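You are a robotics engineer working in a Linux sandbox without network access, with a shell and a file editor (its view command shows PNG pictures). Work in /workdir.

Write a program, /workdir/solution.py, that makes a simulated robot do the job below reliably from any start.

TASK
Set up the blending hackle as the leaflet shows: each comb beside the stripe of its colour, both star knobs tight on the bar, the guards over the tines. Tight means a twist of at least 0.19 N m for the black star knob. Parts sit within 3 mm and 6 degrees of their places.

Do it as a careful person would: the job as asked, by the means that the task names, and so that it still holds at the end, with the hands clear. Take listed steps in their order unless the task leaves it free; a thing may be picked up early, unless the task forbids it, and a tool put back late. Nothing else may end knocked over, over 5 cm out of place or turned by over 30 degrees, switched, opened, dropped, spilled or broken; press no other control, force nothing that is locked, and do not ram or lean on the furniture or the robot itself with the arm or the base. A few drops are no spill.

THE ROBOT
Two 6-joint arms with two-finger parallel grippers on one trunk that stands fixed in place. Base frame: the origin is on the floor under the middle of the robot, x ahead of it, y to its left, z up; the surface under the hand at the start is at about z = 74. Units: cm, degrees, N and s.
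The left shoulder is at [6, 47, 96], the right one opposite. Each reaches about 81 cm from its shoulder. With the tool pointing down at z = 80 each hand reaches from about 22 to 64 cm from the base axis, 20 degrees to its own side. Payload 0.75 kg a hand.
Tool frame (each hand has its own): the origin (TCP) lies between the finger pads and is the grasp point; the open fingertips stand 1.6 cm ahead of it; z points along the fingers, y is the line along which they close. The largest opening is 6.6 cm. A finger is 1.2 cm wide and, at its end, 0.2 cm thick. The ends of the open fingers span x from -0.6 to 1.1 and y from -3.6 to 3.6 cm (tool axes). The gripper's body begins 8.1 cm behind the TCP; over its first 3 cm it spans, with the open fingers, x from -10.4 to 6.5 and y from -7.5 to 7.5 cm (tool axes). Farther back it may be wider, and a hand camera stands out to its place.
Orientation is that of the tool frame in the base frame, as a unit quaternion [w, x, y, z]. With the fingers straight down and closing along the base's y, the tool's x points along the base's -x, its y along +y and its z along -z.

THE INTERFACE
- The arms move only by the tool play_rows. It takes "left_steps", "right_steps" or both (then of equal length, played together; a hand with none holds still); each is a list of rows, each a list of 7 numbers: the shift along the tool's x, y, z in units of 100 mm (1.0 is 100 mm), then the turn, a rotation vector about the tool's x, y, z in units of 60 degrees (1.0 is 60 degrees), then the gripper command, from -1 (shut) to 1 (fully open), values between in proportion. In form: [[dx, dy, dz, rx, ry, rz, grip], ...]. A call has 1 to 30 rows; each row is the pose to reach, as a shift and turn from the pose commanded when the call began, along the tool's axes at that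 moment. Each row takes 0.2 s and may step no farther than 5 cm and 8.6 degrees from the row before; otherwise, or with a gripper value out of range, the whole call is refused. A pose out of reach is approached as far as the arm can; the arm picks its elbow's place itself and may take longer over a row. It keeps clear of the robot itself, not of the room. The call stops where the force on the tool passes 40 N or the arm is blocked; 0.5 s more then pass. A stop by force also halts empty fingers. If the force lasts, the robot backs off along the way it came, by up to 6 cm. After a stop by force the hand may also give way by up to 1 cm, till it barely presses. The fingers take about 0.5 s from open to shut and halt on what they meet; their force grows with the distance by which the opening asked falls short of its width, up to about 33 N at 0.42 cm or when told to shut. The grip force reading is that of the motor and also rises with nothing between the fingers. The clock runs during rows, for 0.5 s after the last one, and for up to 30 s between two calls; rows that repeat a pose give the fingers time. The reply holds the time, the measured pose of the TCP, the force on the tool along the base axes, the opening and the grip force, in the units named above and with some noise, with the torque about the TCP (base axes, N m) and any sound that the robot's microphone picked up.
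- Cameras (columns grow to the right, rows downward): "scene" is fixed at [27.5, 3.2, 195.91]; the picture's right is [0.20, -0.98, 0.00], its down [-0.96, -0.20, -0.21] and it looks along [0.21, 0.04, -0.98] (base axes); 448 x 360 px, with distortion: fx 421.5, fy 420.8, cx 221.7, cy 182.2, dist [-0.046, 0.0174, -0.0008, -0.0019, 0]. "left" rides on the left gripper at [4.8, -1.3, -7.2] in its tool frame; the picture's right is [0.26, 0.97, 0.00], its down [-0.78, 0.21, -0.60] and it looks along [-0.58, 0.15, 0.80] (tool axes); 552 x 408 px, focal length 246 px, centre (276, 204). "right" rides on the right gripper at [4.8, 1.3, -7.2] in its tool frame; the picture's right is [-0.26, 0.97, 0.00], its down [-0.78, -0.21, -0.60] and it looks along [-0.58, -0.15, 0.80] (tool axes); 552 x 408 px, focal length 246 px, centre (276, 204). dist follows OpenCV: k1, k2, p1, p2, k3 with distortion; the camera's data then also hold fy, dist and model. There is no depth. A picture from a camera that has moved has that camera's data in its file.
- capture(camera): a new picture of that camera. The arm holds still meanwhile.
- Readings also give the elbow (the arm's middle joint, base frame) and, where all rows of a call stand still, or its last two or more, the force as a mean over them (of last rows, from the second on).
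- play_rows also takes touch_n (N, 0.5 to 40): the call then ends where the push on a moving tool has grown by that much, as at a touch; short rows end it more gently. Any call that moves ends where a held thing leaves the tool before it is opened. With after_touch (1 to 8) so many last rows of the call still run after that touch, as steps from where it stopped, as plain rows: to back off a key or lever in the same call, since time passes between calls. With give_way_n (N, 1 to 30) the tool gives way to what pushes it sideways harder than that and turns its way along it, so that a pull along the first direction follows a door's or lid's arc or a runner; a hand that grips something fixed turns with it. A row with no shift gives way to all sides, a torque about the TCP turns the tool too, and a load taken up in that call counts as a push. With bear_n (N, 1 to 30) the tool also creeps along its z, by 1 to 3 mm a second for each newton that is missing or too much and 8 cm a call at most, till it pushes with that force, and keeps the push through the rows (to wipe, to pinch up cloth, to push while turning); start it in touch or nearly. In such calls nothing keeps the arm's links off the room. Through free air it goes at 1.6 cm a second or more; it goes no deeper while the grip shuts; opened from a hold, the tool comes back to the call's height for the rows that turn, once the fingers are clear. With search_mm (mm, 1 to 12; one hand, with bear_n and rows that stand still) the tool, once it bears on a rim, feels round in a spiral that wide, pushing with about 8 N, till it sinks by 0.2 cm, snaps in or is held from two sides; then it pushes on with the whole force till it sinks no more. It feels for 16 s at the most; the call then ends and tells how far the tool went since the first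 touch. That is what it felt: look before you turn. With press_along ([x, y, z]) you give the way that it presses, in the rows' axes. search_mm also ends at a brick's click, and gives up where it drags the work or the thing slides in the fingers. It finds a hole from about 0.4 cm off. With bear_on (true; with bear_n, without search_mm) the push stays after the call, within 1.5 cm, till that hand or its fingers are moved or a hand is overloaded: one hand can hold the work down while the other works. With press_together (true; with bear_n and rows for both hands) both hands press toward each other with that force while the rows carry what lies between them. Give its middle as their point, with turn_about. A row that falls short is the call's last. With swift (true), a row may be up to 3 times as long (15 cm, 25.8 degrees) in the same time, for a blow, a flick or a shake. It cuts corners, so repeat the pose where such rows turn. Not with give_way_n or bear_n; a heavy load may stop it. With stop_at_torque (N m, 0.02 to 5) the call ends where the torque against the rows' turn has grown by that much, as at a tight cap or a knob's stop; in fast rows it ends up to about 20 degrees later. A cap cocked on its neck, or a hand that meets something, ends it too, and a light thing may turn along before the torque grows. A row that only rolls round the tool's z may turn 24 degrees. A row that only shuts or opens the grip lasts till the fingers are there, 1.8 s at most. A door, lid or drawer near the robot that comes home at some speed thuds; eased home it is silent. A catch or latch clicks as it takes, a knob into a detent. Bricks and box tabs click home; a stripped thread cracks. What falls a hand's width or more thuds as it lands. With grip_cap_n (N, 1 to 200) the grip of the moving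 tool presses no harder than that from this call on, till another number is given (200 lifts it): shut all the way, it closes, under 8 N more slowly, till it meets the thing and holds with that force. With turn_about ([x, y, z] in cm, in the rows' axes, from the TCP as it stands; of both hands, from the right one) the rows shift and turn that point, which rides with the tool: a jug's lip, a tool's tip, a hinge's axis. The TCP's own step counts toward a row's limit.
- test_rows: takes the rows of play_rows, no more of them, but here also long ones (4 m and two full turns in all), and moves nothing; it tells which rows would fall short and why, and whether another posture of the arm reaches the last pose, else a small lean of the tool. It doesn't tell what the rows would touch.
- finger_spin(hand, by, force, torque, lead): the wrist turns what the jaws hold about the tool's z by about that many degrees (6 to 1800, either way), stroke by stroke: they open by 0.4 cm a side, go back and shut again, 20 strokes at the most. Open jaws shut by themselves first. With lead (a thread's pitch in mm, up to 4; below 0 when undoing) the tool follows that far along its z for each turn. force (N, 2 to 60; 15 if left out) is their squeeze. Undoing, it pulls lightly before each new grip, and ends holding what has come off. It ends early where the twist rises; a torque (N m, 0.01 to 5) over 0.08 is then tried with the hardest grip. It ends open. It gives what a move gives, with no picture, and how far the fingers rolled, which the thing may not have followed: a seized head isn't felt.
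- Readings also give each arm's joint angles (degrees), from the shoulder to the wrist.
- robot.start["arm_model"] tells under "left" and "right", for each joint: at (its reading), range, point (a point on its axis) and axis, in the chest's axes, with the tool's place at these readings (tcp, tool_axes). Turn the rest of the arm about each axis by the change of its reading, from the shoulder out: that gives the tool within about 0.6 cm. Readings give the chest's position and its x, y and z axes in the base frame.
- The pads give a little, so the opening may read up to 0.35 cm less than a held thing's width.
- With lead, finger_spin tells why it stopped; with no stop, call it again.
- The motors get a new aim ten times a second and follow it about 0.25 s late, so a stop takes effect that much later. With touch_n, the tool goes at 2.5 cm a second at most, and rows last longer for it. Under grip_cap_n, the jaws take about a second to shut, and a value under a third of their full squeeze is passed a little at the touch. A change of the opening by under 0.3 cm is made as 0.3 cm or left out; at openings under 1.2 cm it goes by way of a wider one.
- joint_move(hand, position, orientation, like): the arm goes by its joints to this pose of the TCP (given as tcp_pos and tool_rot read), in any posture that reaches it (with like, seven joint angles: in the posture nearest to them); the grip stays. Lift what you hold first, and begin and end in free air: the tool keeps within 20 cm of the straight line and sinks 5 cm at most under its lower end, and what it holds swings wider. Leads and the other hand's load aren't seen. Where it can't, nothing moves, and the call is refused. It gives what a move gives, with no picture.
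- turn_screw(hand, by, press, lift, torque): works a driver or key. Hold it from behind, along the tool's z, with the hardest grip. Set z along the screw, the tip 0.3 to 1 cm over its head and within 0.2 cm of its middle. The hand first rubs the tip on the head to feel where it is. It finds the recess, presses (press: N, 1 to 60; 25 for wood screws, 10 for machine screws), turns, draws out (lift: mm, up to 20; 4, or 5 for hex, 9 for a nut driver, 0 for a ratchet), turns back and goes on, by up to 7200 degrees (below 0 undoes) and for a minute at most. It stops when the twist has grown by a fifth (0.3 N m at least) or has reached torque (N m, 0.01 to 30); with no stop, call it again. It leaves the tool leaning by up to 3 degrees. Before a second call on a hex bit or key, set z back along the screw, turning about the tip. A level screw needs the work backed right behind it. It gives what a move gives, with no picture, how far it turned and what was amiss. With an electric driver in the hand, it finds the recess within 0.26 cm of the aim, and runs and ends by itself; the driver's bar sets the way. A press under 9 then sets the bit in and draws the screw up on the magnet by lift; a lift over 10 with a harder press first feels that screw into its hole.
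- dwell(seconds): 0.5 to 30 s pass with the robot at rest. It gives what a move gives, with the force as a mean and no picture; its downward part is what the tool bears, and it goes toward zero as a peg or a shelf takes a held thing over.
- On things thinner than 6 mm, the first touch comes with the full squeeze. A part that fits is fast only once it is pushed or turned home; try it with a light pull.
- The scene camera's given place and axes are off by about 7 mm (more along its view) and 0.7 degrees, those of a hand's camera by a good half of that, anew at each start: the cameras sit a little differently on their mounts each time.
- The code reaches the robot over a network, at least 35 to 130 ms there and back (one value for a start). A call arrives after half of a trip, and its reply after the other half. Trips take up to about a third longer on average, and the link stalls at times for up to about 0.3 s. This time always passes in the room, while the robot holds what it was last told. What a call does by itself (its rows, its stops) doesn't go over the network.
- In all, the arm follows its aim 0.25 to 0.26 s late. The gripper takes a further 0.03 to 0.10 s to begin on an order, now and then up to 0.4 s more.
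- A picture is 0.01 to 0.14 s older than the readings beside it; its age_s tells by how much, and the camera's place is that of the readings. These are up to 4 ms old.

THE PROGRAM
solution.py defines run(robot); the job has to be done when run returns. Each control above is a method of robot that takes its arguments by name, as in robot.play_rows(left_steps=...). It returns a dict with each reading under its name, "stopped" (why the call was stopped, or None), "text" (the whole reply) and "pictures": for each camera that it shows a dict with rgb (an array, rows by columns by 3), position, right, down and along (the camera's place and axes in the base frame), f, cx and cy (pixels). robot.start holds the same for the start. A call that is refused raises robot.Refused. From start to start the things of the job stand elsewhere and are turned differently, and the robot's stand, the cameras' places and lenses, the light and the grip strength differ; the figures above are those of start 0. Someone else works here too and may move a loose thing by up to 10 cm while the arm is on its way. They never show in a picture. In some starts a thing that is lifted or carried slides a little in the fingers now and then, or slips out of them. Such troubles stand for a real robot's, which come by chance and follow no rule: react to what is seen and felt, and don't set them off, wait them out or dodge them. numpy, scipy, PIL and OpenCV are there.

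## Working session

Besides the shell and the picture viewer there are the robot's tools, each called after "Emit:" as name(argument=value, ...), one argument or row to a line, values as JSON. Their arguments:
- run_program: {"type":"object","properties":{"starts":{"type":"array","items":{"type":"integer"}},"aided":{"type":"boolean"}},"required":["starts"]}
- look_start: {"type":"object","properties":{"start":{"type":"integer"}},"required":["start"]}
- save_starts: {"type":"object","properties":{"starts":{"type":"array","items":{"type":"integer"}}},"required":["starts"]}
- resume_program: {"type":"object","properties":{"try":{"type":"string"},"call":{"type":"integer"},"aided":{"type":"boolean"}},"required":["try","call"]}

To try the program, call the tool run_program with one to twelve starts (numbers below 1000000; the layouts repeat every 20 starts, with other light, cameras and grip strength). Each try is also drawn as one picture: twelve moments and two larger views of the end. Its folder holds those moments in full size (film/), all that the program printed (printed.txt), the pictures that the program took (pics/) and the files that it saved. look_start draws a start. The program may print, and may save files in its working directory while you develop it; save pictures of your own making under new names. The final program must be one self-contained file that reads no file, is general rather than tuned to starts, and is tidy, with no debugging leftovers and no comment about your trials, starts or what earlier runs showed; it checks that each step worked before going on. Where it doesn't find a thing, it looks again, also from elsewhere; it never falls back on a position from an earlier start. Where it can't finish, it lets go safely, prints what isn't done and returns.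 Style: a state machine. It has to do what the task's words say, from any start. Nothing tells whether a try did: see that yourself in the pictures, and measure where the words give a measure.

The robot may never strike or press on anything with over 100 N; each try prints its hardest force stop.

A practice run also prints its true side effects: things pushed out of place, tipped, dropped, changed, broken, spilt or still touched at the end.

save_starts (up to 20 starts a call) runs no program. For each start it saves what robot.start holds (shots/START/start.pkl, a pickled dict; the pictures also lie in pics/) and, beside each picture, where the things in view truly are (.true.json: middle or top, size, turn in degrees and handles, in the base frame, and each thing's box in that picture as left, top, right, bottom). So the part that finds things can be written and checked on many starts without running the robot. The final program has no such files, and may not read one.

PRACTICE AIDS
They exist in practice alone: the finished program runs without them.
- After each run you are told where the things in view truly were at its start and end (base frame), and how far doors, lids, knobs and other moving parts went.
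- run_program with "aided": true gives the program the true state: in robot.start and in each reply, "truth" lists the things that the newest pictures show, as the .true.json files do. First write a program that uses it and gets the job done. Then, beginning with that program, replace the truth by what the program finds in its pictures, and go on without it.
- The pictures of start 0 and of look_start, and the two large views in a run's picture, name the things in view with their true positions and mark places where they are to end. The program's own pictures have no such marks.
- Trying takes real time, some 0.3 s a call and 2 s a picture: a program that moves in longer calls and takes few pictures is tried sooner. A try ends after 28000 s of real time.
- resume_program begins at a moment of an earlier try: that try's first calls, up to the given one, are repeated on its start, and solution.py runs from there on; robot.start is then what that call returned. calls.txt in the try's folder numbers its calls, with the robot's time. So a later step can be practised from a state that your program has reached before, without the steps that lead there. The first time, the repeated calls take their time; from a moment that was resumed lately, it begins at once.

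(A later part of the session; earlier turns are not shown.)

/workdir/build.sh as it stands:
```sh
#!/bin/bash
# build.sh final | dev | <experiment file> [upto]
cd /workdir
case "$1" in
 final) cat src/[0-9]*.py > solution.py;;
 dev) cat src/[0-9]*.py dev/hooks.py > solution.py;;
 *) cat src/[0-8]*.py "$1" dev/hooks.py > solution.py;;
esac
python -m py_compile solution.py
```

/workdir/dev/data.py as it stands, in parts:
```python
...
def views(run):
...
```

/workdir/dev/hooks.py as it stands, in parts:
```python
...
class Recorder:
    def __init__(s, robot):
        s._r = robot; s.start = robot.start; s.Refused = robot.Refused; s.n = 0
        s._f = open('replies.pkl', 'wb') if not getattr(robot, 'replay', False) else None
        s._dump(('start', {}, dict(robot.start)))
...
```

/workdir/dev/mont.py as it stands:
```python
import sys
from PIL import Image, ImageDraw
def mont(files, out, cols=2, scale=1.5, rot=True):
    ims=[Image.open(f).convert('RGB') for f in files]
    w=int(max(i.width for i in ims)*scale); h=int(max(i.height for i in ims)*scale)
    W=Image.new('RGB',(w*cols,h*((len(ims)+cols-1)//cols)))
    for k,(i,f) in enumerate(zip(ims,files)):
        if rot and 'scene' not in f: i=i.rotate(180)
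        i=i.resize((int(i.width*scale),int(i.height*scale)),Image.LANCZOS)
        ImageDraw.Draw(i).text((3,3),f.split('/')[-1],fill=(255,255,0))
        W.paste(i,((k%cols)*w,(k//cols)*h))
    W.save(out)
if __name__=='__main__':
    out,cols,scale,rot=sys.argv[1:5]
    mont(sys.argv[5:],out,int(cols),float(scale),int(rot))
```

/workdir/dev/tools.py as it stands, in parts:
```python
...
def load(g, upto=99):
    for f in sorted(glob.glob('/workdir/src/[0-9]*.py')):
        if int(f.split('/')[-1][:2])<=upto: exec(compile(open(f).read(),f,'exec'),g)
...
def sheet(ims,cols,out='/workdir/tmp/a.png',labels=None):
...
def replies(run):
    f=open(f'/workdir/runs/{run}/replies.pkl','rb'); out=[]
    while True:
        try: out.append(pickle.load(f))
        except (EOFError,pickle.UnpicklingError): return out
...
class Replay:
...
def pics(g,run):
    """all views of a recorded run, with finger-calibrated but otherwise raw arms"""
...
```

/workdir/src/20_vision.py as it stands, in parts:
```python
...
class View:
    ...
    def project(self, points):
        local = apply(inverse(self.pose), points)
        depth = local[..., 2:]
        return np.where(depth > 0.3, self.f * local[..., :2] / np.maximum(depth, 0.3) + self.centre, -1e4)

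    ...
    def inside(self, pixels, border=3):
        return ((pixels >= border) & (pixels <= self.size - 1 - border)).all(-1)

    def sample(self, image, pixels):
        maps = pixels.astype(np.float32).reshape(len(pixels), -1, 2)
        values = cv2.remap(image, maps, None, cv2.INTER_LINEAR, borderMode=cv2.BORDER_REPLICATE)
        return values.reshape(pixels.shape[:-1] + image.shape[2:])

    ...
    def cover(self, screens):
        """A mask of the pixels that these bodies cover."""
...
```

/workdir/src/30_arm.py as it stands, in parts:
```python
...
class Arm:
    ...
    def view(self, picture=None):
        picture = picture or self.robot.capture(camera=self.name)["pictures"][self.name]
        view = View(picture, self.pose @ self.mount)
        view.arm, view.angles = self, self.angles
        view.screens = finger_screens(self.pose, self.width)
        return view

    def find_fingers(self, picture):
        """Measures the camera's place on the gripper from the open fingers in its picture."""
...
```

Emit:
run_program(
  starts=[0,1,4,7,10,13,14,17],
)

```text
start 0: the program ran to its end; ended at 21 s after 13 calls; force stops 0; side effects: none; picture: runs/009_start0/film.png
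truly, at the start (base frame, cm): hackle block middle [55.4, -0.4, 76.8], turned -6.0 degrees; fine blue comb middle [67.7, 37.7, 79.2], turned 63.0 degrees; fine blue comb middle [56.2, 35.3, 79.2], turned 127.0 degrees; fine blue comb middle [43.9, 28.5, 79.2], turned -96.0 degrees; fine blue comb middle [65.0, 26.8, 79.2], turned -91.0 degrees; coarse red comb middle [62.3, 35.0, 79.2], turned -95.0 degrees; coarse red comb middle [49.0, 38.6, 79.2], turned -115.0 degrees; coarse red comb middle [49.7, 28.7, 79.2], turned 145.0 degrees; coarse red comb middle [40.4, 36.9, 79.2], turned 72.0 degrees; clamp bar middle [53.8, -22.5, 75.9], turned -8.0 degrees; tine guard middle [53.0, -28.5, 76.6], turned -8.0 degrees; tine guard middle [51.6, -32.9, 76.6], turned -8.0 degrees; black star knob middle [37.7, -40.5, 75.5], turned 33.0 degrees; black star knob middle [43.0, -37.0, 75.5], turned -30.0 degrees; hackle bar tray middle [52.6, -30.9, 74.6], turned -98.0 degrees
truly, at the end (base frame, cm): hackle block middle [55.4, -0.4, 76.8], turned -6.0 degrees; fine blue comb middle [67.7, 37.7, 79.2], turned 63.0 degrees; fine blue comb middle [56.2, 35.3, 79.2], turned 127.0 degrees; fine blue comb middle [43.9, 28.5, 79.2], turned -96.0 degrees; fine blue comb middle [65.0, 26.8, 79.2], turned -91.0 degrees; coarse red comb middle [62.3, 35.0, 79.2], turned -95.0 degrees; coarse red comb middle [49.0, 38.6, 79.2], turned -115.0 degrees; coarse red comb middle [49.7, 28.7, 79.2], turned 145.0 degrees; coarse red comb middle [40.4, 36.9, 79.2], turned 72.0 degrees; clamp bar middle [53.8, -22.5, 75.9], turned -8.0 degrees; tine guard middle [53.0, -28.5, 76.6], turned -8.0 degrees; tine guard middle [51.6, -32.9, 76.6], turned -8.0 degrees; black star knob middle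 [37.7, -40.5, 75.5], turned 33.0 degrees; black star knob middle [43.0, -37.0, 75.5], turned -30.0 degrees; hackle comb tray middle [53.3, 35.5, 74.6], turned -93.0 degrees; hackle bar tray middle [52.6, -30.9, 74.6], turned -98.0 degrees

start 1: the program ran to its end; ended at 20 s after 13 calls; force stops 0; side effects: none; picture: runs/009_start1/film.png
truly, at the start (base frame, cm): hackle block middle [45.2, 0.8, 76.8], turned -137.0 degrees; fine blue comb middle [54.6, 41.1, 79.2], turned 21.0 degrees; fine blue comb middle [48.9, 32.5, 79.2], turned -44.0 degrees; fine blue comb middle [30.5, 27.4, 79.2], turned -58.0 degrees; fine blue comb middle [56.2, 25.0, 79.2], turned 85.0 degrees; coarse red comb middle [54.5, 36.6, 79.2], turned -12.0 degrees; coarse red comb middle [39.3, 40.9, 79.2], turned -106.0 degrees; coarse red comb middle [36.6, 25.2, 79.2], turned 107.0 degrees; coarse red comb middle [30.2, 37.0, 79.2], turned 38.0 degrees; clamp bar middle [43.7, -24.5, 75.9], turned -7.0 degrees; tine guard middle [43.0, -30.5, 76.6], turned -7.0 degrees; tine guard middle [42.4, -36.0, 76.6], turned -7.0 degrees; black star knob middle [33.6, -38.9, 75.5], turned 44.0 degrees; black star knob middle [38.3, -41.3, 75.5], turned 30.0 degrees; hackle comb tray middle [43.2, 33.7, 74.6], turned -86.0 degrees; hackle bar tray middle [42.7, -33.0, 74.6], turned -97.0 degrees
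truly, at the end (base frame, cm): hackle block middle [45.2, 0.8, 76.8], turned -137.0 degrees; fine blue comb middle [54.6, 41.1, 79.2], turned 21.0 degrees; fine blue comb middle [48.9, 32.5, 79.2], turned -44.0 degrees; fine blue comb middle [30.5, 27.4, 79.2], turned -58.0 degrees; fine blue comb middle [56.2, 25.0, 79.2], turned 85.0 degrees; coarse red comb middle [54.5, 36.6, 79.2], turned -12.0 degrees; coarse red comb middle [39.3, 40.9, 79.2], turned -106.0 degrees; coarse red comb middle [36.6, 25.2, 79.2], turned 107.0 degrees; coarse red comb middle [30.2, 37.0, 79.2], turned 38.0 degrees; clamp bar middle [43.7, -24.5, 75.9], turned -7.0 degrees; tine guard middle [43.0, -30.5, 76.6], turned -7.0 degrees; tine guard middle [42.4, -36.0, 76.6], turned -7.0 degrees; black star knob middle [33.6, -38.9, 75.5], turned 44.0 degrees; black star knob middle [38.3, -41.3, 75.5], turned 30.0 degrees; hackle comb tray middle [43.2, 33.7, 74.6], turned -86.0 degrees; hackle bar tray middle [42.7, -33.0, 74.6], turned -97.0 degrees

start 4: the program ran to its end; ended at 19 s after 13 calls; force stops 0; side effects: none; picture: runs/009_start4/film.png
truly, at the start (base frame, cm): hackle block middle [51.9, 5.6, 76.8], turned -14.0 degrees; fine blue comb middle [55.2, 42.9, 79.2], turned -180.0 degrees; fine blue comb middle [50.8, 35.3, 79.2], turned -119.0 degrees; fine blue comb middle [32.5, 29.4, 79.2], turned 96.0 degrees; fine blue comb middle [60.4, 24.7, 79.2], turned -18.0 degrees; coarse red comb middle [59.1, 29.9, 79.2], turned -44.0 degrees; coarse red comb middle [40.7, 40.0, 79.2], turned -163.0 degrees; coarse red comb middle [41.6, 24.5, 79.2], turned 84.0 degrees; coarse red comb middle [35.0, 35.3, 79.2], turned 89.0 degrees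; clamp bar middle [52.6, -23.1, 75.9], turned 11.0 degrees; tine guard middle [49.2, -31.1, 76.6], turned -6.0 degrees; tine guard middle [43.5, -35.9, 76.5], turned 178.0 degrees; black star knob middle [34.4, -47.6, 75.3], turned -178.0 degrees; black star knob middle [45.5, -42.7, 75.5], turned -156.0 degrees; hackle comb tray middle [46.7, 32.0, 74.6], turned -93.0 degrees; hackle bar tray middle [48.9, -33.6, 74.6], turned -96.0 degrees
truly, at the end (base frame, cm): hackle block middle [51.9, 5.6, 76.8], turned -14.0 degrees; fine blue comb middle [55.2, 42.9, 79.2], turned -180.0 degrees; fine blue comb middle [50.8, 35.3, 79.2], turned -119.0 degrees; fine blue comb middle [32.5, 29.4, 79.2], turned 96.0 degrees; fine blue comb middle [60.4, 24.7, 79.2], turned -18.0 degrees; coarse red comb middle [59.1, 29.9, 79.2], turned -44.0 degrees; coarse red comb middle [40.7, 40.0, 79.2], turned -163.0 degrees; coarse red comb middle [41.6, 24.5, 79.2], turned 84.0 degrees; coarse red comb middle [35.0, 35.3, 79.2], turned 89.0 degrees; clamp bar middle [52.6, -23.1, 75.9], turned 11.0 degrees; tine guard middle [49.2, -31.1, 76.6], turned -6.0 degrees; tine guard middle [43.5, -35.9, 76.5], turned 178.0 degrees; black star knob middle [34.4, -47.6, 75.3], turned -178.0 degrees; black star knob middle [45.5, -42.7, 75.5], turned -156.0 degrees; hackle comb tray middle [46.7, 32.0, 74.6], turned -93.0 degrees; hackle bar tray middle [48.9, -33.6, 74.6], turned -96.0 degrees

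start 7: the program ran to its end; ended at 20 s after 13 calls; force stops 0; side effects: none; picture: runs/009_start7/film.png
truly, at the start (base frame, cm): hackle block middle [51.4, 6.8, 76.8], turned 168.0 degrees; fine blue comb middle [56.8, 44.2, 79.2], turned -3.0 degrees; fine blue comb middle [53.0, 32.8, 79.2], turned -138.0 degrees; fine blue comb middle [36.5, 26.0, 79.2], turned -50.0 degrees; fine blue comb middle [61.8, 27.9, 79.2], turned 60.0 degrees; coarse red comb middle [56.0, 38.0, 79.2], turned 31.0 degrees; coarse red comb middle [49.8, 41.5, 79.2], turned 12.0 degrees; coarse red comb middle [46.3, 29.1, 79.2], turned -2.0 degrees; coarse red comb middle [43.1, 38.8, 79.2], turned -1.0 degrees; clamp bar middle [49.1, -12.9, 74.6], turned 156.0 degrees; tine guard middle [47.7, -32.1, 76.6], turned -1.0 degrees; tine guard middle [47.6, -37.6, 76.6], turned -1.0 degrees; black star knob middle [34.3, -39.5, 75.5], turned 114.0 degrees; black star knob middle [41.7, -41.4, 75.5], turned 102.0 degrees; hackle comb tray middle [47.7, 35.1, 74.6], turned -95.0 degrees; hackle bar tray middle [47.6, -34.6, 74.6], turned -91.0 degrees
truly, at the end (base frame, cm): hackle block middle [51.4, 6.8, 76.8], turned 168.0 degrees; fine blue comb middle [56.8, 44.2, 79.2], turned -3.0 degrees; fine blue comb middle [53.0, 32.8, 79.2], turned -138.0 degrees; fine blue comb middle [36.5, 26.0, 79.2], turned -50.0 degrees; fine blue comb middle [61.8, 27.9, 79.2], turned 60.0 degrees; coarse red comb middle [56.0, 38.0, 79.2], turned 31.0 degrees; coarse red comb middle [49.8, 41.5, 79.2], turned 12.0 degrees; coarse red comb middle [46.3, 29.1, 79.2], turned -2.0 degrees; coarse red comb middle [43.1, 38.8, 79.2], turned -1.0 degrees; clamp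 bar middle [49.1, -12.9, 74.6], turned 156.0 degrees; tine guard middle [47.7, -32.1, 76.6], turned -1.0 degrees; tine guard middle [47.6, -37.6, 76.6], turned -1.0 degrees; black star knob middle [34.3, -39.5, 75.5], turned 114.0 degrees; black star knob middle [41.7, -41.4, 75.5], turned 102.0 degrees; hackle comb tray middle [47.7, 35.1, 74.6], turned -95.0 degrees; hackle bar tray middle [47.6, -34.6, 74.6], turned -91.0 degrees

start 10: the program ran to its end; ended at 20 s after 13 calls; force stops 0; side effects: none; picture: runs/009_start10/film.png
truly, at the start (base frame, cm): hackle block middle [56.8, -4.6, 76.8], turned 20.0 degrees; fine blue comb middle [58.3, 41.0, 79.2], turned -96.0 degrees; fine blue comb middle [51.2, 29.1, 79.2], turned -96.0 degrees; fine blue comb middle [39.5, 25.7, 79.2], turned 141.0 degrees; fine blue comb middle [63.1, 21.8, 79.2], turned -32.0 degrees; coarse red comb middle [66.2, 36.4, 79.2], turned 95.0 degrees; coarse red comb middle [48.1, 41.1, 79.2], turned 172.0 degrees; coarse red comb middle [55.6, 23.8, 79.2], turned -88.0 degrees; coarse red comb middle [39.2, 31.0, 79.2], turned -143.0 degrees; clamp bar middle [54.6, -24.2, 75.9], turned -5.0 degrees; tine guard middle [54.1, -30.2, 76.6], turned -5.0 degrees; tine guard middle [53.7, -35.7, 76.6], turned -5.0 degrees; black star knob middle [59.5, -43.5, 75.5], turned 128.0 degrees
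truly, at the end (base frame, cm): hackle block middle [56.8, -4.6, 76.8], turned 20.0 degrees; fine blue comb middle [58.3, 41.0, 79.2], turned -96.0 degrees; fine blue comb middle [51.2, 29.1, 79.2], turned -96.0 degrees; fine blue comb middle [39.5, 25.7, 79.2], turned 141.0 degrees; fine blue comb middle [63.1, 21.8, 79.2], turned -32.0 degrees; coarse red comb middle [66.2, 36.4, 79.2], turned 95.0 degrees; coarse red comb middle [48.1, 41.1, 79.2], turned 172.0 degrees; coarse red comb middle [55.6, 23.8, 79.2], turned -88.0 degrees; coarse red comb middle [39.2, 31.0, 79.2], turned -143.0 degrees; clamp bar middle [54.6, -24.2, 75.9], turned -5.0 degrees; tine guard middle [54.1, -30.2, 76.6], turned -5.0 degrees; tine guard middle [53.7, -35.7, 76.6], turned -5.0 degrees; black star knob middle [47.2, -46.4, 75.1], turned -12.0 degrees; black star knob middle [59.5, -43.5, 75.5], turned 128.0 degrees; hackle comb tray middle [51.7, 32.0, 74.6], turned -93.0 degrees; hackle bar tray middle [53.9, -32.7, 74.6], turned -95.0 degrees

start 13: the program ran to its end; ended at 19 s after 13 calls; force stops 0; side effects: none; picture: runs/009_start13/film.png
truly, at the start (base frame, cm): hackle block middle [48.4, -13.9, 76.8], turned -178.0 degrees; fine blue comb middle [63.2, 37.5, 79.2], turned -172.0 degrees; fine blue comb middle [47.4, 31.0, 79.2], turned 32.0 degrees; fine blue comb middle [44.1, 21.2, 79.2], turned -19.0 degrees; fine blue comb middle [64.4, 24.2, 79.2], turned 74.0 degrees; coarse red comb middle [56.4, 25.5, 79.2], turned 159.0 degrees; coarse red comb middle [51.5, 36.8, 79.2], turned 100.0 degrees; coarse red comb middle [54.7, 18.9, 79.2], turned 67.0 degrees; coarse red comb middle [40.5, 29.7, 79.2], turned 16.0 degrees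; clamp bar middle [45.2, -24.1, 75.9], turned -178.0 degrees; tine guard middle [48.1, -33.0, 76.6], turned 5.0 degrees; tine guard middle [48.6, -38.5, 76.6], turned 5.0 degrees; black star knob middle [43.4, -50.5, 75.1], turned -56.0 degrees; hackle bar tray middle [48.4, -35.5, 74.6], turned -85.0 degrees; hackle comb tray middle [49.4, 26.4, 74.6], turned -87.0 degrees
truly, at the end (base frame, cm): hackle block middle [48.4, -13.9, 76.8], turned -178.0 degrees; fine blue comb middle [63.2, 37.5, 79.2], turned -172.0 degrees; fine blue comb middle [47.4, 31.0, 79.2], turned 32.0 degrees; fine blue comb middle [44.1, 21.2, 79.2], turned -19.0 degrees; fine blue comb middle [64.4, 24.2, 79.2], turned 74.0 degrees; coarse red comb middle [56.4, 25.5, 79.2], turned 159.0 degrees; coarse red comb middle [51.5, 36.8, 79.2], turned 100.0 degrees; coarse red comb middle [54.7, 18.9, 79.2], turned 67.0 degrees; coarse red comb middle [40.5, 29.7, 79.2], turned 16.0 degrees; clamp bar middle [45.2, -24.1, 75.9], turned -178.0 degrees; tine guard middle [48.1, -33.0, 76.6], turned 5.0 degrees; tine guard middle [48.6, -38.5, 76.6], turned 5.0 degrees; black star knob middle [43.4, -50.5, 75.1], turned -56.0 degrees; black star knob middle [57.4, -41.8, 75.5], turned 143.0 degrees; hackle bar tray middle [48.4, -35.5, 74.6], turned -85.0 degrees; hackle comb tray middle [49.4, 26.4, 74.6], turned -87.0 degrees

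start 14: the program ran to its end; ended at 19 s after 13 calls; force stops 0; side effects: none; picture: runs/009_start14/film.png
truly, at the start (base frame, cm): hackle block middle [45.4, -8.6, 76.8], turned -45.0 degrees; fine blue comb middle [48.1, 33.9, 79.2], turned -120.0 degrees; fine blue comb middle [37.5, 24.7, 79.2], turned -76.0 degrees; fine blue comb middle [32.3, 14.8, 79.2], turned -55.0 degrees; fine blue comb middle [47.4, 16.2, 79.2], turned 6.0 degrees; coarse red comb middle [48.6, 21.1, 79.2], turned -78.0 degrees; coarse red comb middle [38.6, 33.3, 79.2], turned -176.0 degrees; coarse red comb middle [41.8, 18.8, 79.2], turned -34.0 degrees; coarse red comb middle [32.6, 31.4, 79.2], turned 169.0 degrees; clamp bar middle [44.9, -31.3, 75.9], turned 5.0 degrees; tine guard middle [47.1, -38.8, 76.6], turned 8.0 degrees; tine guard middle [45.9, -42.7, 76.6], turned 5.0 degrees; black star knob middle [34.2, -47.8, 75.5], turned -120.0 degrees; black star knob middle [53.0, -49.9, 75.5], turned -39.0 degrees; hackle bar tray middle [45.6, -39.7, 74.6], turned -85.0 degrees; hackle comb tray middle [42.9, 24.3, 74.6], turned -88.0 degrees
truly, at the end (base frame, cm): hackle block middle [45.4, -8.6, 76.8], turned -45.0 degrees; fine blue comb middle [48.1, 33.9, 79.2], turned -120.0 degrees; fine blue comb middle [37.5, 24.7, 79.2], turned -76.0 degrees; fine blue comb middle [32.3, 14.8, 79.2], turned -55.0 degrees; fine blue comb middle [47.4, 16.2, 79.2], turned 6.0 degrees; coarse red comb middle [48.6, 21.1, 79.2], turned -78.0 degrees; coarse red comb middle [38.6, 33.3, 79.2], turned -176.0 degrees; coarse red comb middle [41.8, 18.8, 79.2], turned -34.0 degrees; coarse red comb middle [32.6, 31.4, 79.2], turned 169.0 degrees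; clamp bar middle [44.9, -31.3, 75.9], turned 5.0 degrees; tine guard middle [47.1, -38.8, 76.6], turned 8.0 degrees; tine guard middle [45.9, -42.7, 76.6], turned 5.0 degrees; black star knob middle [34.2, -47.8, 75.5], turned -120.0 degrees; black star knob middle [53.0, -49.9, 75.5], turned -39.0 degrees; hackle bar tray middle [45.6, -39.7, 74.6], turned -85.0 degrees; hackle comb tray middle [42.9, 24.3, 74.6], turned -88.0 degrees

start 17: the program ran to its end; ended at 21 s after 13 calls; force stops 0; side effects: none; picture: runs/009_start17/film.png
truly, at the start (base frame, cm): hackle block middle [53.4, -10.8, 76.8], turned 49.0 degrees; fine blue comb middle [68.4, 33.2, 79.2], turned -82.0 degrees; fine blue comb middle [53.4, 26.2, 79.2], turned -86.0 degrees; fine blue comb middle [50.4, 19.3, 79.2], turned -108.0 degrees; fine blue comb middle [66.4, 22.8, 79.2], turned -58.0 degrees; coarse red comb middle [60.0, 27.2, 79.2], turned 115.0 degrees; coarse red comb middle [56.9, 33.6, 79.2], turned 14.0 degrees; coarse red comb middle [57.2, 18.2, 79.2], turned -86.0 degrees; coarse red comb middle [47.7, 28.5, 79.2], turned 66.0 degrees; clamp bar middle [57.5, -35.4, 75.9], turned 178.0 degrees; tine guard middle [54.3, -42.5, 76.6], turned -11.0 degrees; tine guard middle [49.3, -46.8, 76.4], turned -23.0 degrees; black star knob middle [36.9, -50.8, 75.5], turned 19.0 degrees; black star knob middle [54.5, -55.1, 75.5], turned -160.0 degrees; hackle bar tray middle [53.8, -44.9, 74.6], turned -101.0 degrees
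truly, at the end (base frame, cm): hackle block middle [53.4, -10.8, 76.8], turned 49.0 degrees; fine blue comb middle [68.4, 33.2, 79.2], turned -82.0 degrees; fine blue comb middle [53.4, 26.2, 79.2], turned -86.0 degrees; fine blue comb middle [50.4, 19.3, 79.2], turned -108.0 degrees; fine blue comb middle [66.4, 22.8, 79.2], turned -58.0 degrees; coarse red comb middle [60.0, 27.2, 79.2], turned 115.0 degrees; coarse red comb middle [56.9, 33.6, 79.2], turned 14.0 degrees; coarse red comb middle [57.2, 18.2, 79.2], turned -86.0 degrees; coarse red comb middle [47.7, 28.5, 79.2], turned 66.0 degrees; clamp bar middle [57.5, -35.4, 75.9], turned 178.0 degrees; tine guard middle [54.3, -42.5, 76.6], turned -11.0 degrees; tine guard middle [49.3, -46.8, 76.4], turned -23.0 degrees; black star knob middle [36.9, -50.8, 75.5], turned 19.0 degrees; black star knob middle [54.5, -55.1, 75.5], turned -160.0 degrees; hackle bar tray middle [53.8, -44.9, 74.6], turned -101.0 degrees; hackle comb tray middle [53.4, 26.2, 74.6], turned -87.0 degrees
```

```bash
cd /workdir; cat runs/009_start0/log.txt; tail -qn1 runs/009_*/log.txt; python dev/mont.py tmp/a.png 6 0.5 1 $(for s in 0 1 4 7 10 13 14 17; do ls runs/009_start$s/pics/*{left,right}.png | grep -v 000_ | sort; done)
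```

```text
  #1 t3 r rows 10 tip [ 28.95 -36.08 108.45] miss [-0.05 -0.08  0.45] dq [-0.34 -0.03 -0.86  0.3   0.87 -0.89] w 6.6 F [5.2, 3.5, 4.3] 
  #2 view r V0
  #3 t6 l rows 15 tip [ 29.16  34.09 108.89] miss [0.16 0.09 0.89] dq [ 0.98  0.77 -2.41 -0.78  2.11  0.81] w 6.6 F [5.6, -1.8, 4.7] 
  #4 view l V1
  #5 t10 l rows 15 tip [ 35.91  13.73 106.03] miss [-0.09 -0.27  0.03] dq [-0.36 -0.03 -0.    0.08 -0.38 -0.35] w 6.6 F [-6.6, 7.3, -3.5] 
  #6 view l V2
  #7 t13 l rows 13 tip [ 42.1   44.26 108.02] miss [0.1  0.26 0.02] dq [ 0.22  0.34 -0.45  0.34  0.37  0.44] w 6.6 F [9.7, -1.5, 2.8] 
  #8 view l V3
  #9 t17 r rows 15 tip [ 36.21 -14.   106.25] miss [ 0.21 -0.    0.25] dq [-0.03  0.24 -0.83 -0.34  0.39  0.19] w 6.6 F [-8.1, -7.2, -4.8] 
  #10 view r V4
  #11 t20 r rows 13 tip [ 41.98 -47.05 107.84] miss [-0.02 -0.05 -0.16] dq [-0.09 -0.02  0.34  0.03 -0.23 -0.31] w 6.6 F [9.1, 0.6, 1.4] 
  #12 view r V5
real time 14
real time 14
real time 14
real time 14
real time 14
real time 15
real time 15
real time 14
real time 14
```

View /workdir/tmp/a.png

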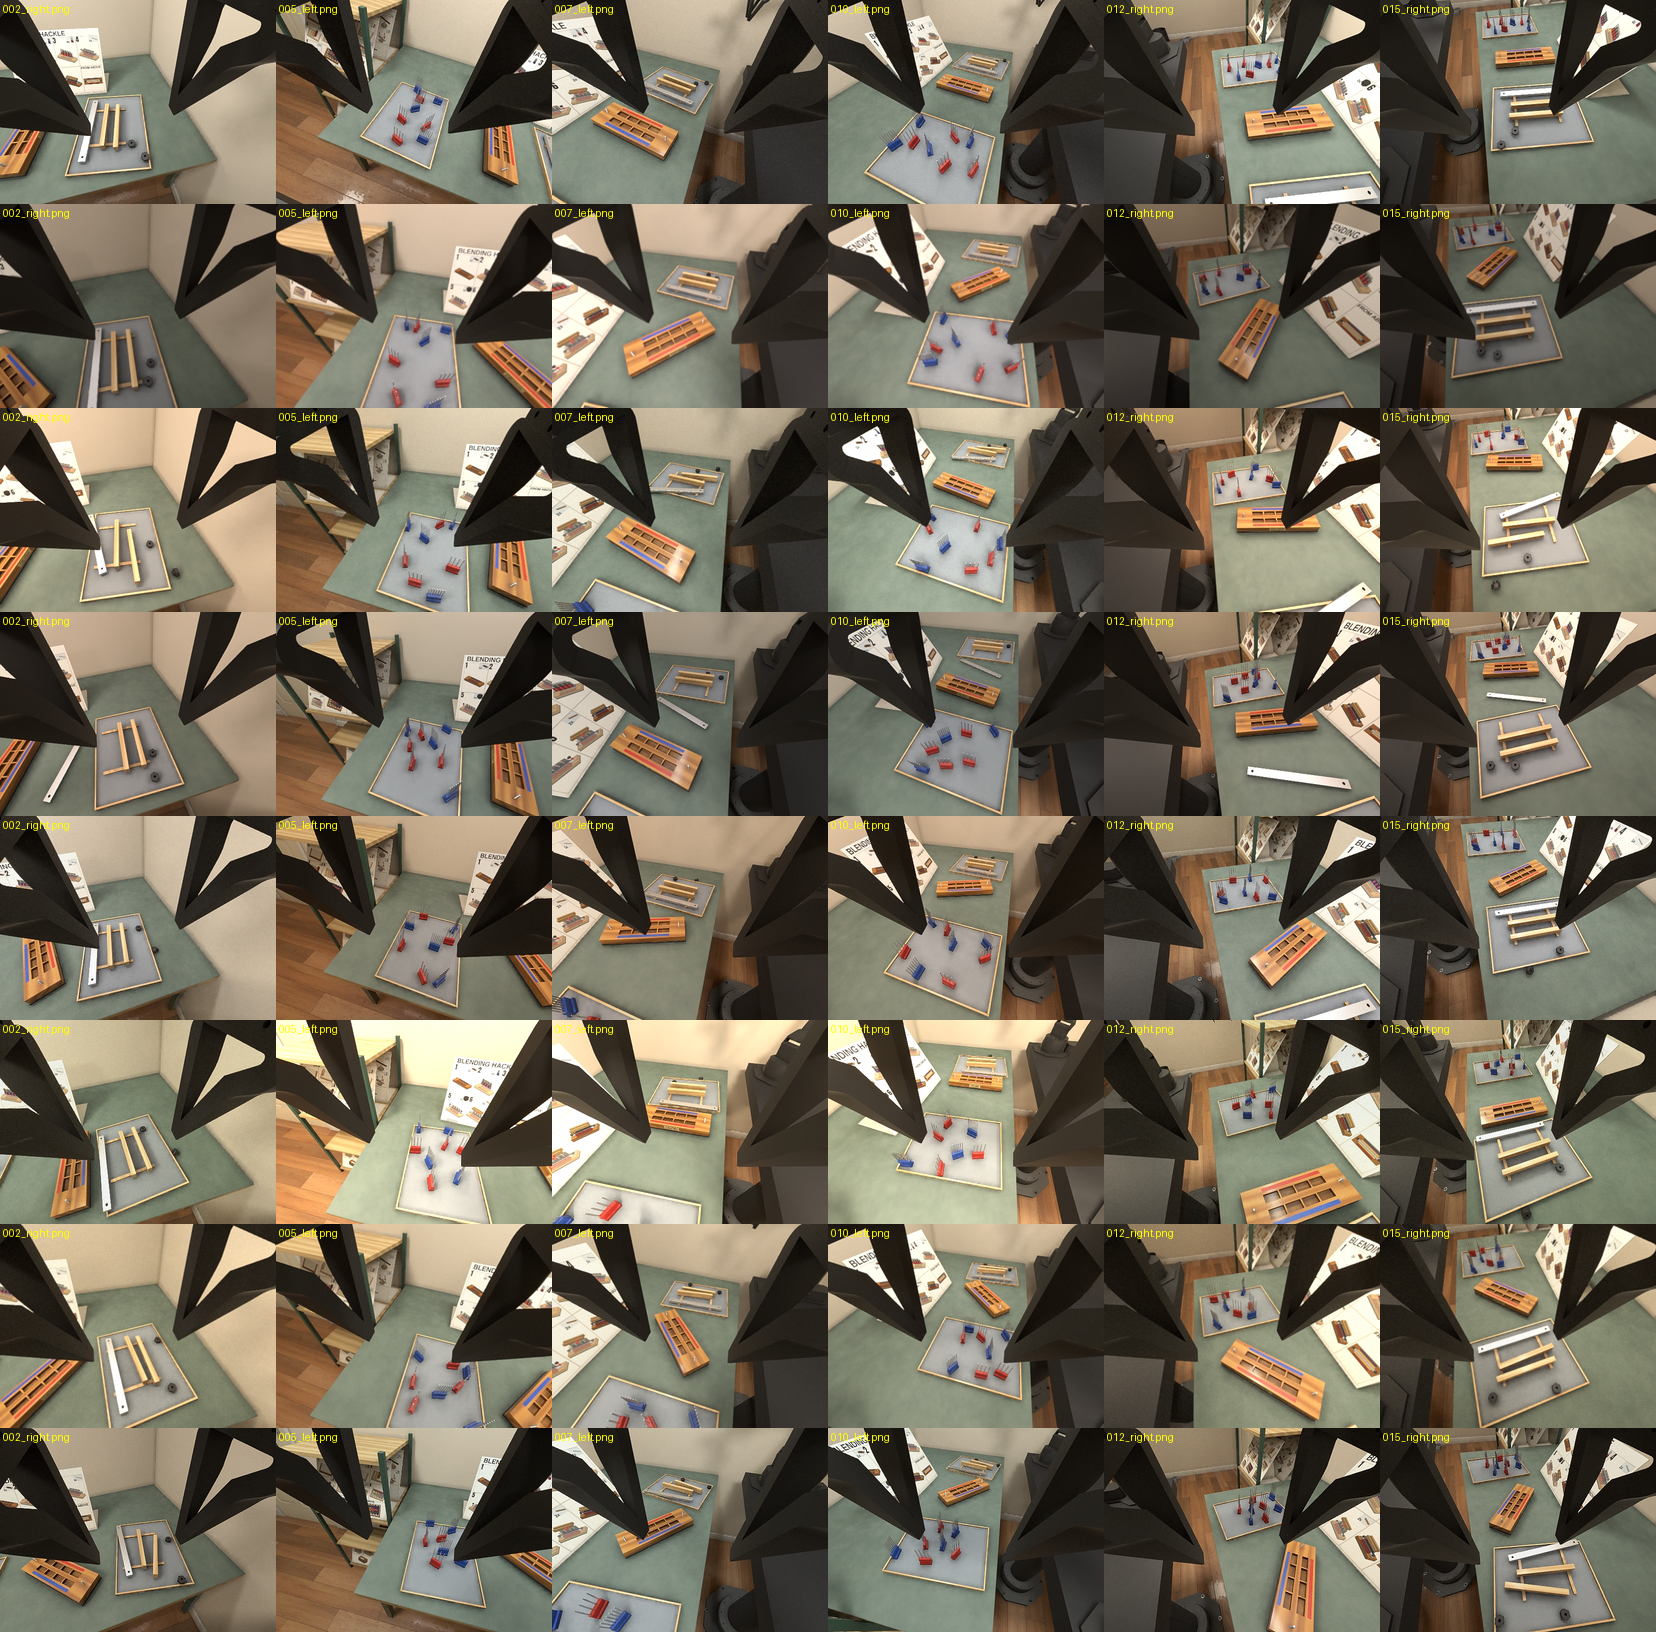

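```bash
cd /workdir
cat > tmp/t.py <<'EOF'
import sys; sys.path.insert(0,'dev')
from tools import *; load(globals(),30)
ims=[]
for s in (0,1,4,7,10,13,14,17):
    arms,V=pics(globals(),f'009_start{s}')
    for h in('left','right'):
        H=0
        for v in V[2:]:
            if v.arm.name!=h: continue
            g=np.stack(np.meshgrid(np.arange(32,66,.25),np.arange(-48,48,.25),[75.5],indexing='ij'),-1).reshape(136,-1,3)
            px=v.project(g); ok=v.inside(px)&(v.sample(v.cover(v.screens).astype('f4'),px)==0)
            L=np.log(v.sample(v.rgb,px)[ok]+8); w=L[:,0]-L[:,2]; gr=L[:,1]-(L[:,0]+L[:,2])/2
            H=H+np.histogram2d(gr,w,(120,200),((-.8,.4),(-1.2,1.8)))[0]
            t=(gr>np.percentile(gr,60))&(abs(w)<.5); print(np.exp(np.median(L[t],0)).round(0),end=' ')
        print(s,h)
        im=cv2.applyColorMap(np.clip(np.log1p(H)*32,0,255).astype('u1'),cv2.COLORMAP_INFERNO)[...,::-1]; im=cv2.resize(im,None,fx=2,fy=2,interpolation=0)
        im[160,::4]=255; im[::4,160]=255; ims.append(im)
sheet(ims,4)
EOF
python tmp/t.py
```

```text
Traceback (most recent call last):
  File "/workdir/tmp/t.py", line 5, in <module>
    arms,V=pics(globals(),f'009_start{s}')
           ~~~~^^^^^^^^^^^^^^^^^^^^^^^^^^^
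  File "/workdir/dev/tools.py", line 60, in pics
    r=Replay(run); arms={h:g['Arm'](r,h) for h in('left','right')}; out=[]
  File "/workdir/dev/tools.py", line 45, in __init__
    def __init__(s,run,upto=None): s.log=replies(run)[:upto and upto+1]; s.start=s.log[0][2]; s.i=0
                                         ~~~~~~~^^^^^
  File "/workdir/dev/tools.py", line 37, in replies
    f=open(f'/workdir/runs/{run}/replies.pkl','rb'); out=[]
FileNotFoundError: [Errno 2] No such file or directory: '/workdir/runs/009_start0/replies.pkl'
```

View /workdir/tmp/a.png

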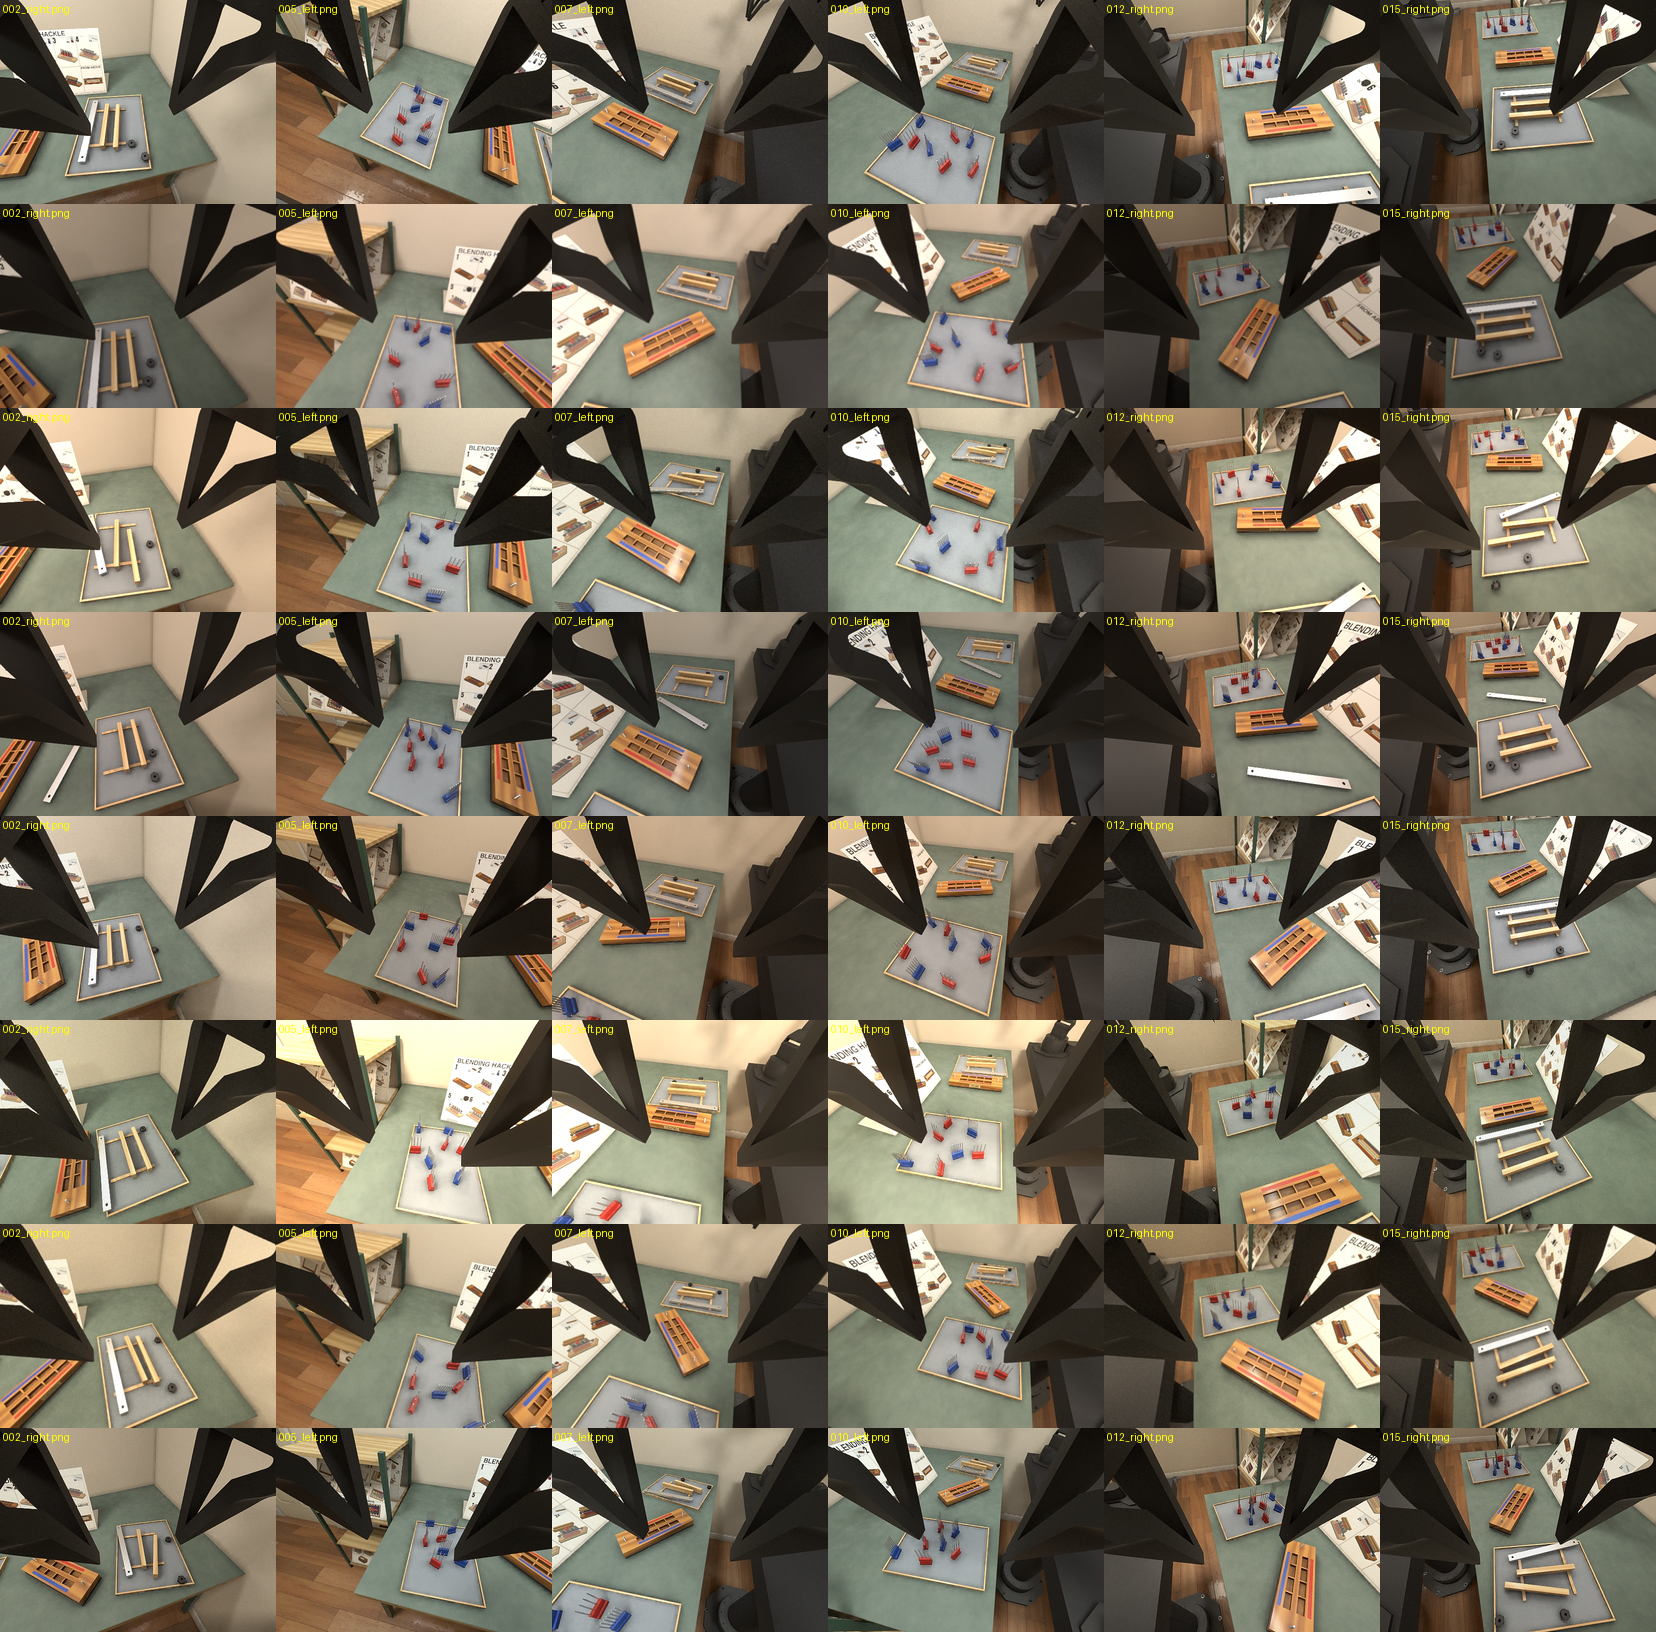

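```bash
cd /workdir; ls -la runs/009_start0 runs/009_start1 runs/004_start9 | grep -v '^total'; cat runs/009_start0/printed.txt; head -5 runs/009_start0/calls.txt | cut -c1-300; cat runs/009_start0/pics/002_right.json | head -c 600
```

```text
runs/004_start9:
drwxr-xr-x  4 agent agent     4096 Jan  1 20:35 .
drwxr-xr-x 19 agent agent     4096 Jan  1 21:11 ..
-rw-r--r--  1 agent agent     2543 Jan  1  1970 calls.txt
drwxr-xr-x  2 agent agent     4096 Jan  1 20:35 film
-rw-r--r--  1 agent agent  1281320 Jan  1  1970 film.png
-rw-r--r--  1 agent agent 41491168 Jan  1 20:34 log.pkl
drwxr-xr-x  2 agent agent     4096 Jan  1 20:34 pics
-rw-r--r--  1 agent agent    11300 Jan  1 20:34 printed.txt
-rw-r--r--  1 agent agent     5280 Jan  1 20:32 solution.py

runs/009_start0:
drwxr-xr-x  4 agent agent   4096 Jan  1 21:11 .
drwxr-xr-x 19 agent agent   4096 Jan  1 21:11 ..
-rw-r--r--  1 agent agent    233 Jan  1  1970 calls.txt
drwxr-xr-x  2 agent agent   4096 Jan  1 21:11 film
-rw-r--r--  1 agent agent 970303 Jan  1  1970 film.png
-rw-r--r--  1 agent agent    927 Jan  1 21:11 log.txt
drwxr-xr-x  2 agent agent   4096 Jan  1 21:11 pics
-rw-r--r--  1 agent agent      0 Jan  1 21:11 printed.txt
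-rw-r--r--  1 agent agent  30297 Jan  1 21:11 solution.py

runs/009_start1:
drwxr-xr-x  4 agent agent   4096 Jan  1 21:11 .
drwxr-xr-x 19 agent agent   4096 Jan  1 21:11 ..
-rw-r--r--  1 agent agent    231 Jan  1  1970 calls.txt
drwxr-xr-x  2 agent agent   4096 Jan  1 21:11 film
-rw-r--r--  1 agent agent 873088 Jan  1  1970 film.png
-rw-r--r--  1 agent agent    926 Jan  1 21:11 log.txt
drwxr-xr-x  2 agent agent   4096 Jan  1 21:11 pics
-rw-r--r--  1 agent agent      0 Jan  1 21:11 printed.txt
-rw-r--r--  1 agent agent  30297 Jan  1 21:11 solution.py
1 2.6 s play_rows
2 2.7 s capture
3 6.3 s play_rows
4 6.4 s capture
5 10.0 s play_rows
{"position": [23.12, -34.89, 116.39], "right": [0.2435, 0.9689, 0.0442], "down": [0.6635, -0.1997, 0.721], "along": [0.7074, -0.1462, -0.6915], "f": 246.0, "cx": 276.0, "cy": 204.0, "age_s": 0.026}
```

```bash
cd /workdir; sed -i "s/if not getattr(robot, 'replay', False) else None/if getattr(robot, 'replay', False) is not True else None/" dev/hooks.py
cat >> dev/tools.py <<'EOF'
def oldpics(g,run):
    """views from a run's pics folder (open fingers assumed)"""
    import cv2
    class R: pass
    r=R(); r.start=pickle.load(open('/workdir/shots/0/start.pkl','rb')); arms={h:g['Arm'](r,h) for h in('left','right')}; out=[]
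    for f in sorted(glob.glob(f'/workdir/runs/{run}/pics/*.png')):
        n,h=f.split('/')[-1][:-4].split('_')
        if h not in arms: continue
        p=json.load(open(f[:-3]+'json')); p['rgb']=cv2.imread(f)[...,::-1]; a=arms[h]
        if n=='000': a.find_fingers(p)
        a.angles=g['backward'](a.shoulder,g['frame'](np.array([p['right'],p['down'],p['along']]).T,p['position'])@g['inverse'](g['CAMERAS'][h]))
        v=a.view(p); v.n=int(n); out.append(v)
    return arms,out
EOF
sed -i 's/V=pics(/V=oldpics(/' tmp/t.py; python tmp/t.py
```

```text
[141. 153. 137.] [122. 131. 116.] [127. 137. 122.] 0 left
[136. 146. 130.] [150. 162. 145.] [137. 147. 131.] 0 right
[138. 143. 128.] [141. 148. 132.] [142. 148. 132.] 1 left
[ 97. 102.  90.] [102. 107.  94.] [101. 106.  93.] 1 right
[144. 156. 136.] [134. 146. 128.] [158. 172. 151.] 4 left
[162. 163. 137.] [175. 175. 148.] [179. 180. 152.] 4 right
[121. 130. 117.] [111. 119. 108.] [112. 120. 109.] 7 left
[119. 121. 105.] [137. 140. 121.] [146. 148. 129.] 7 right
[125. 126. 107.] [125. 126. 106.] [137. 138. 117.] 10 left
[134. 142. 127.] [144. 153. 137.] [142. 151. 135.] 10 right
[182. 187. 156.] [182. 188. 157.] [178. 184. 153.] 13 left
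[145. 156. 133.] [146. 157. 133.] [147. 157. 133.] 13 right
[144. 152. 130.] [137. 145. 123.] [142. 150. 128.] 14 left
[145. 150. 124.] [152. 158. 130.] [143. 147. 122.] 14 right
[121. 134. 121.] [125. 139. 125.] [129. 143. 128.] 17 left
[124. 132. 115.] [136. 145. 126.] [129. 137. 119.] 17 right
```

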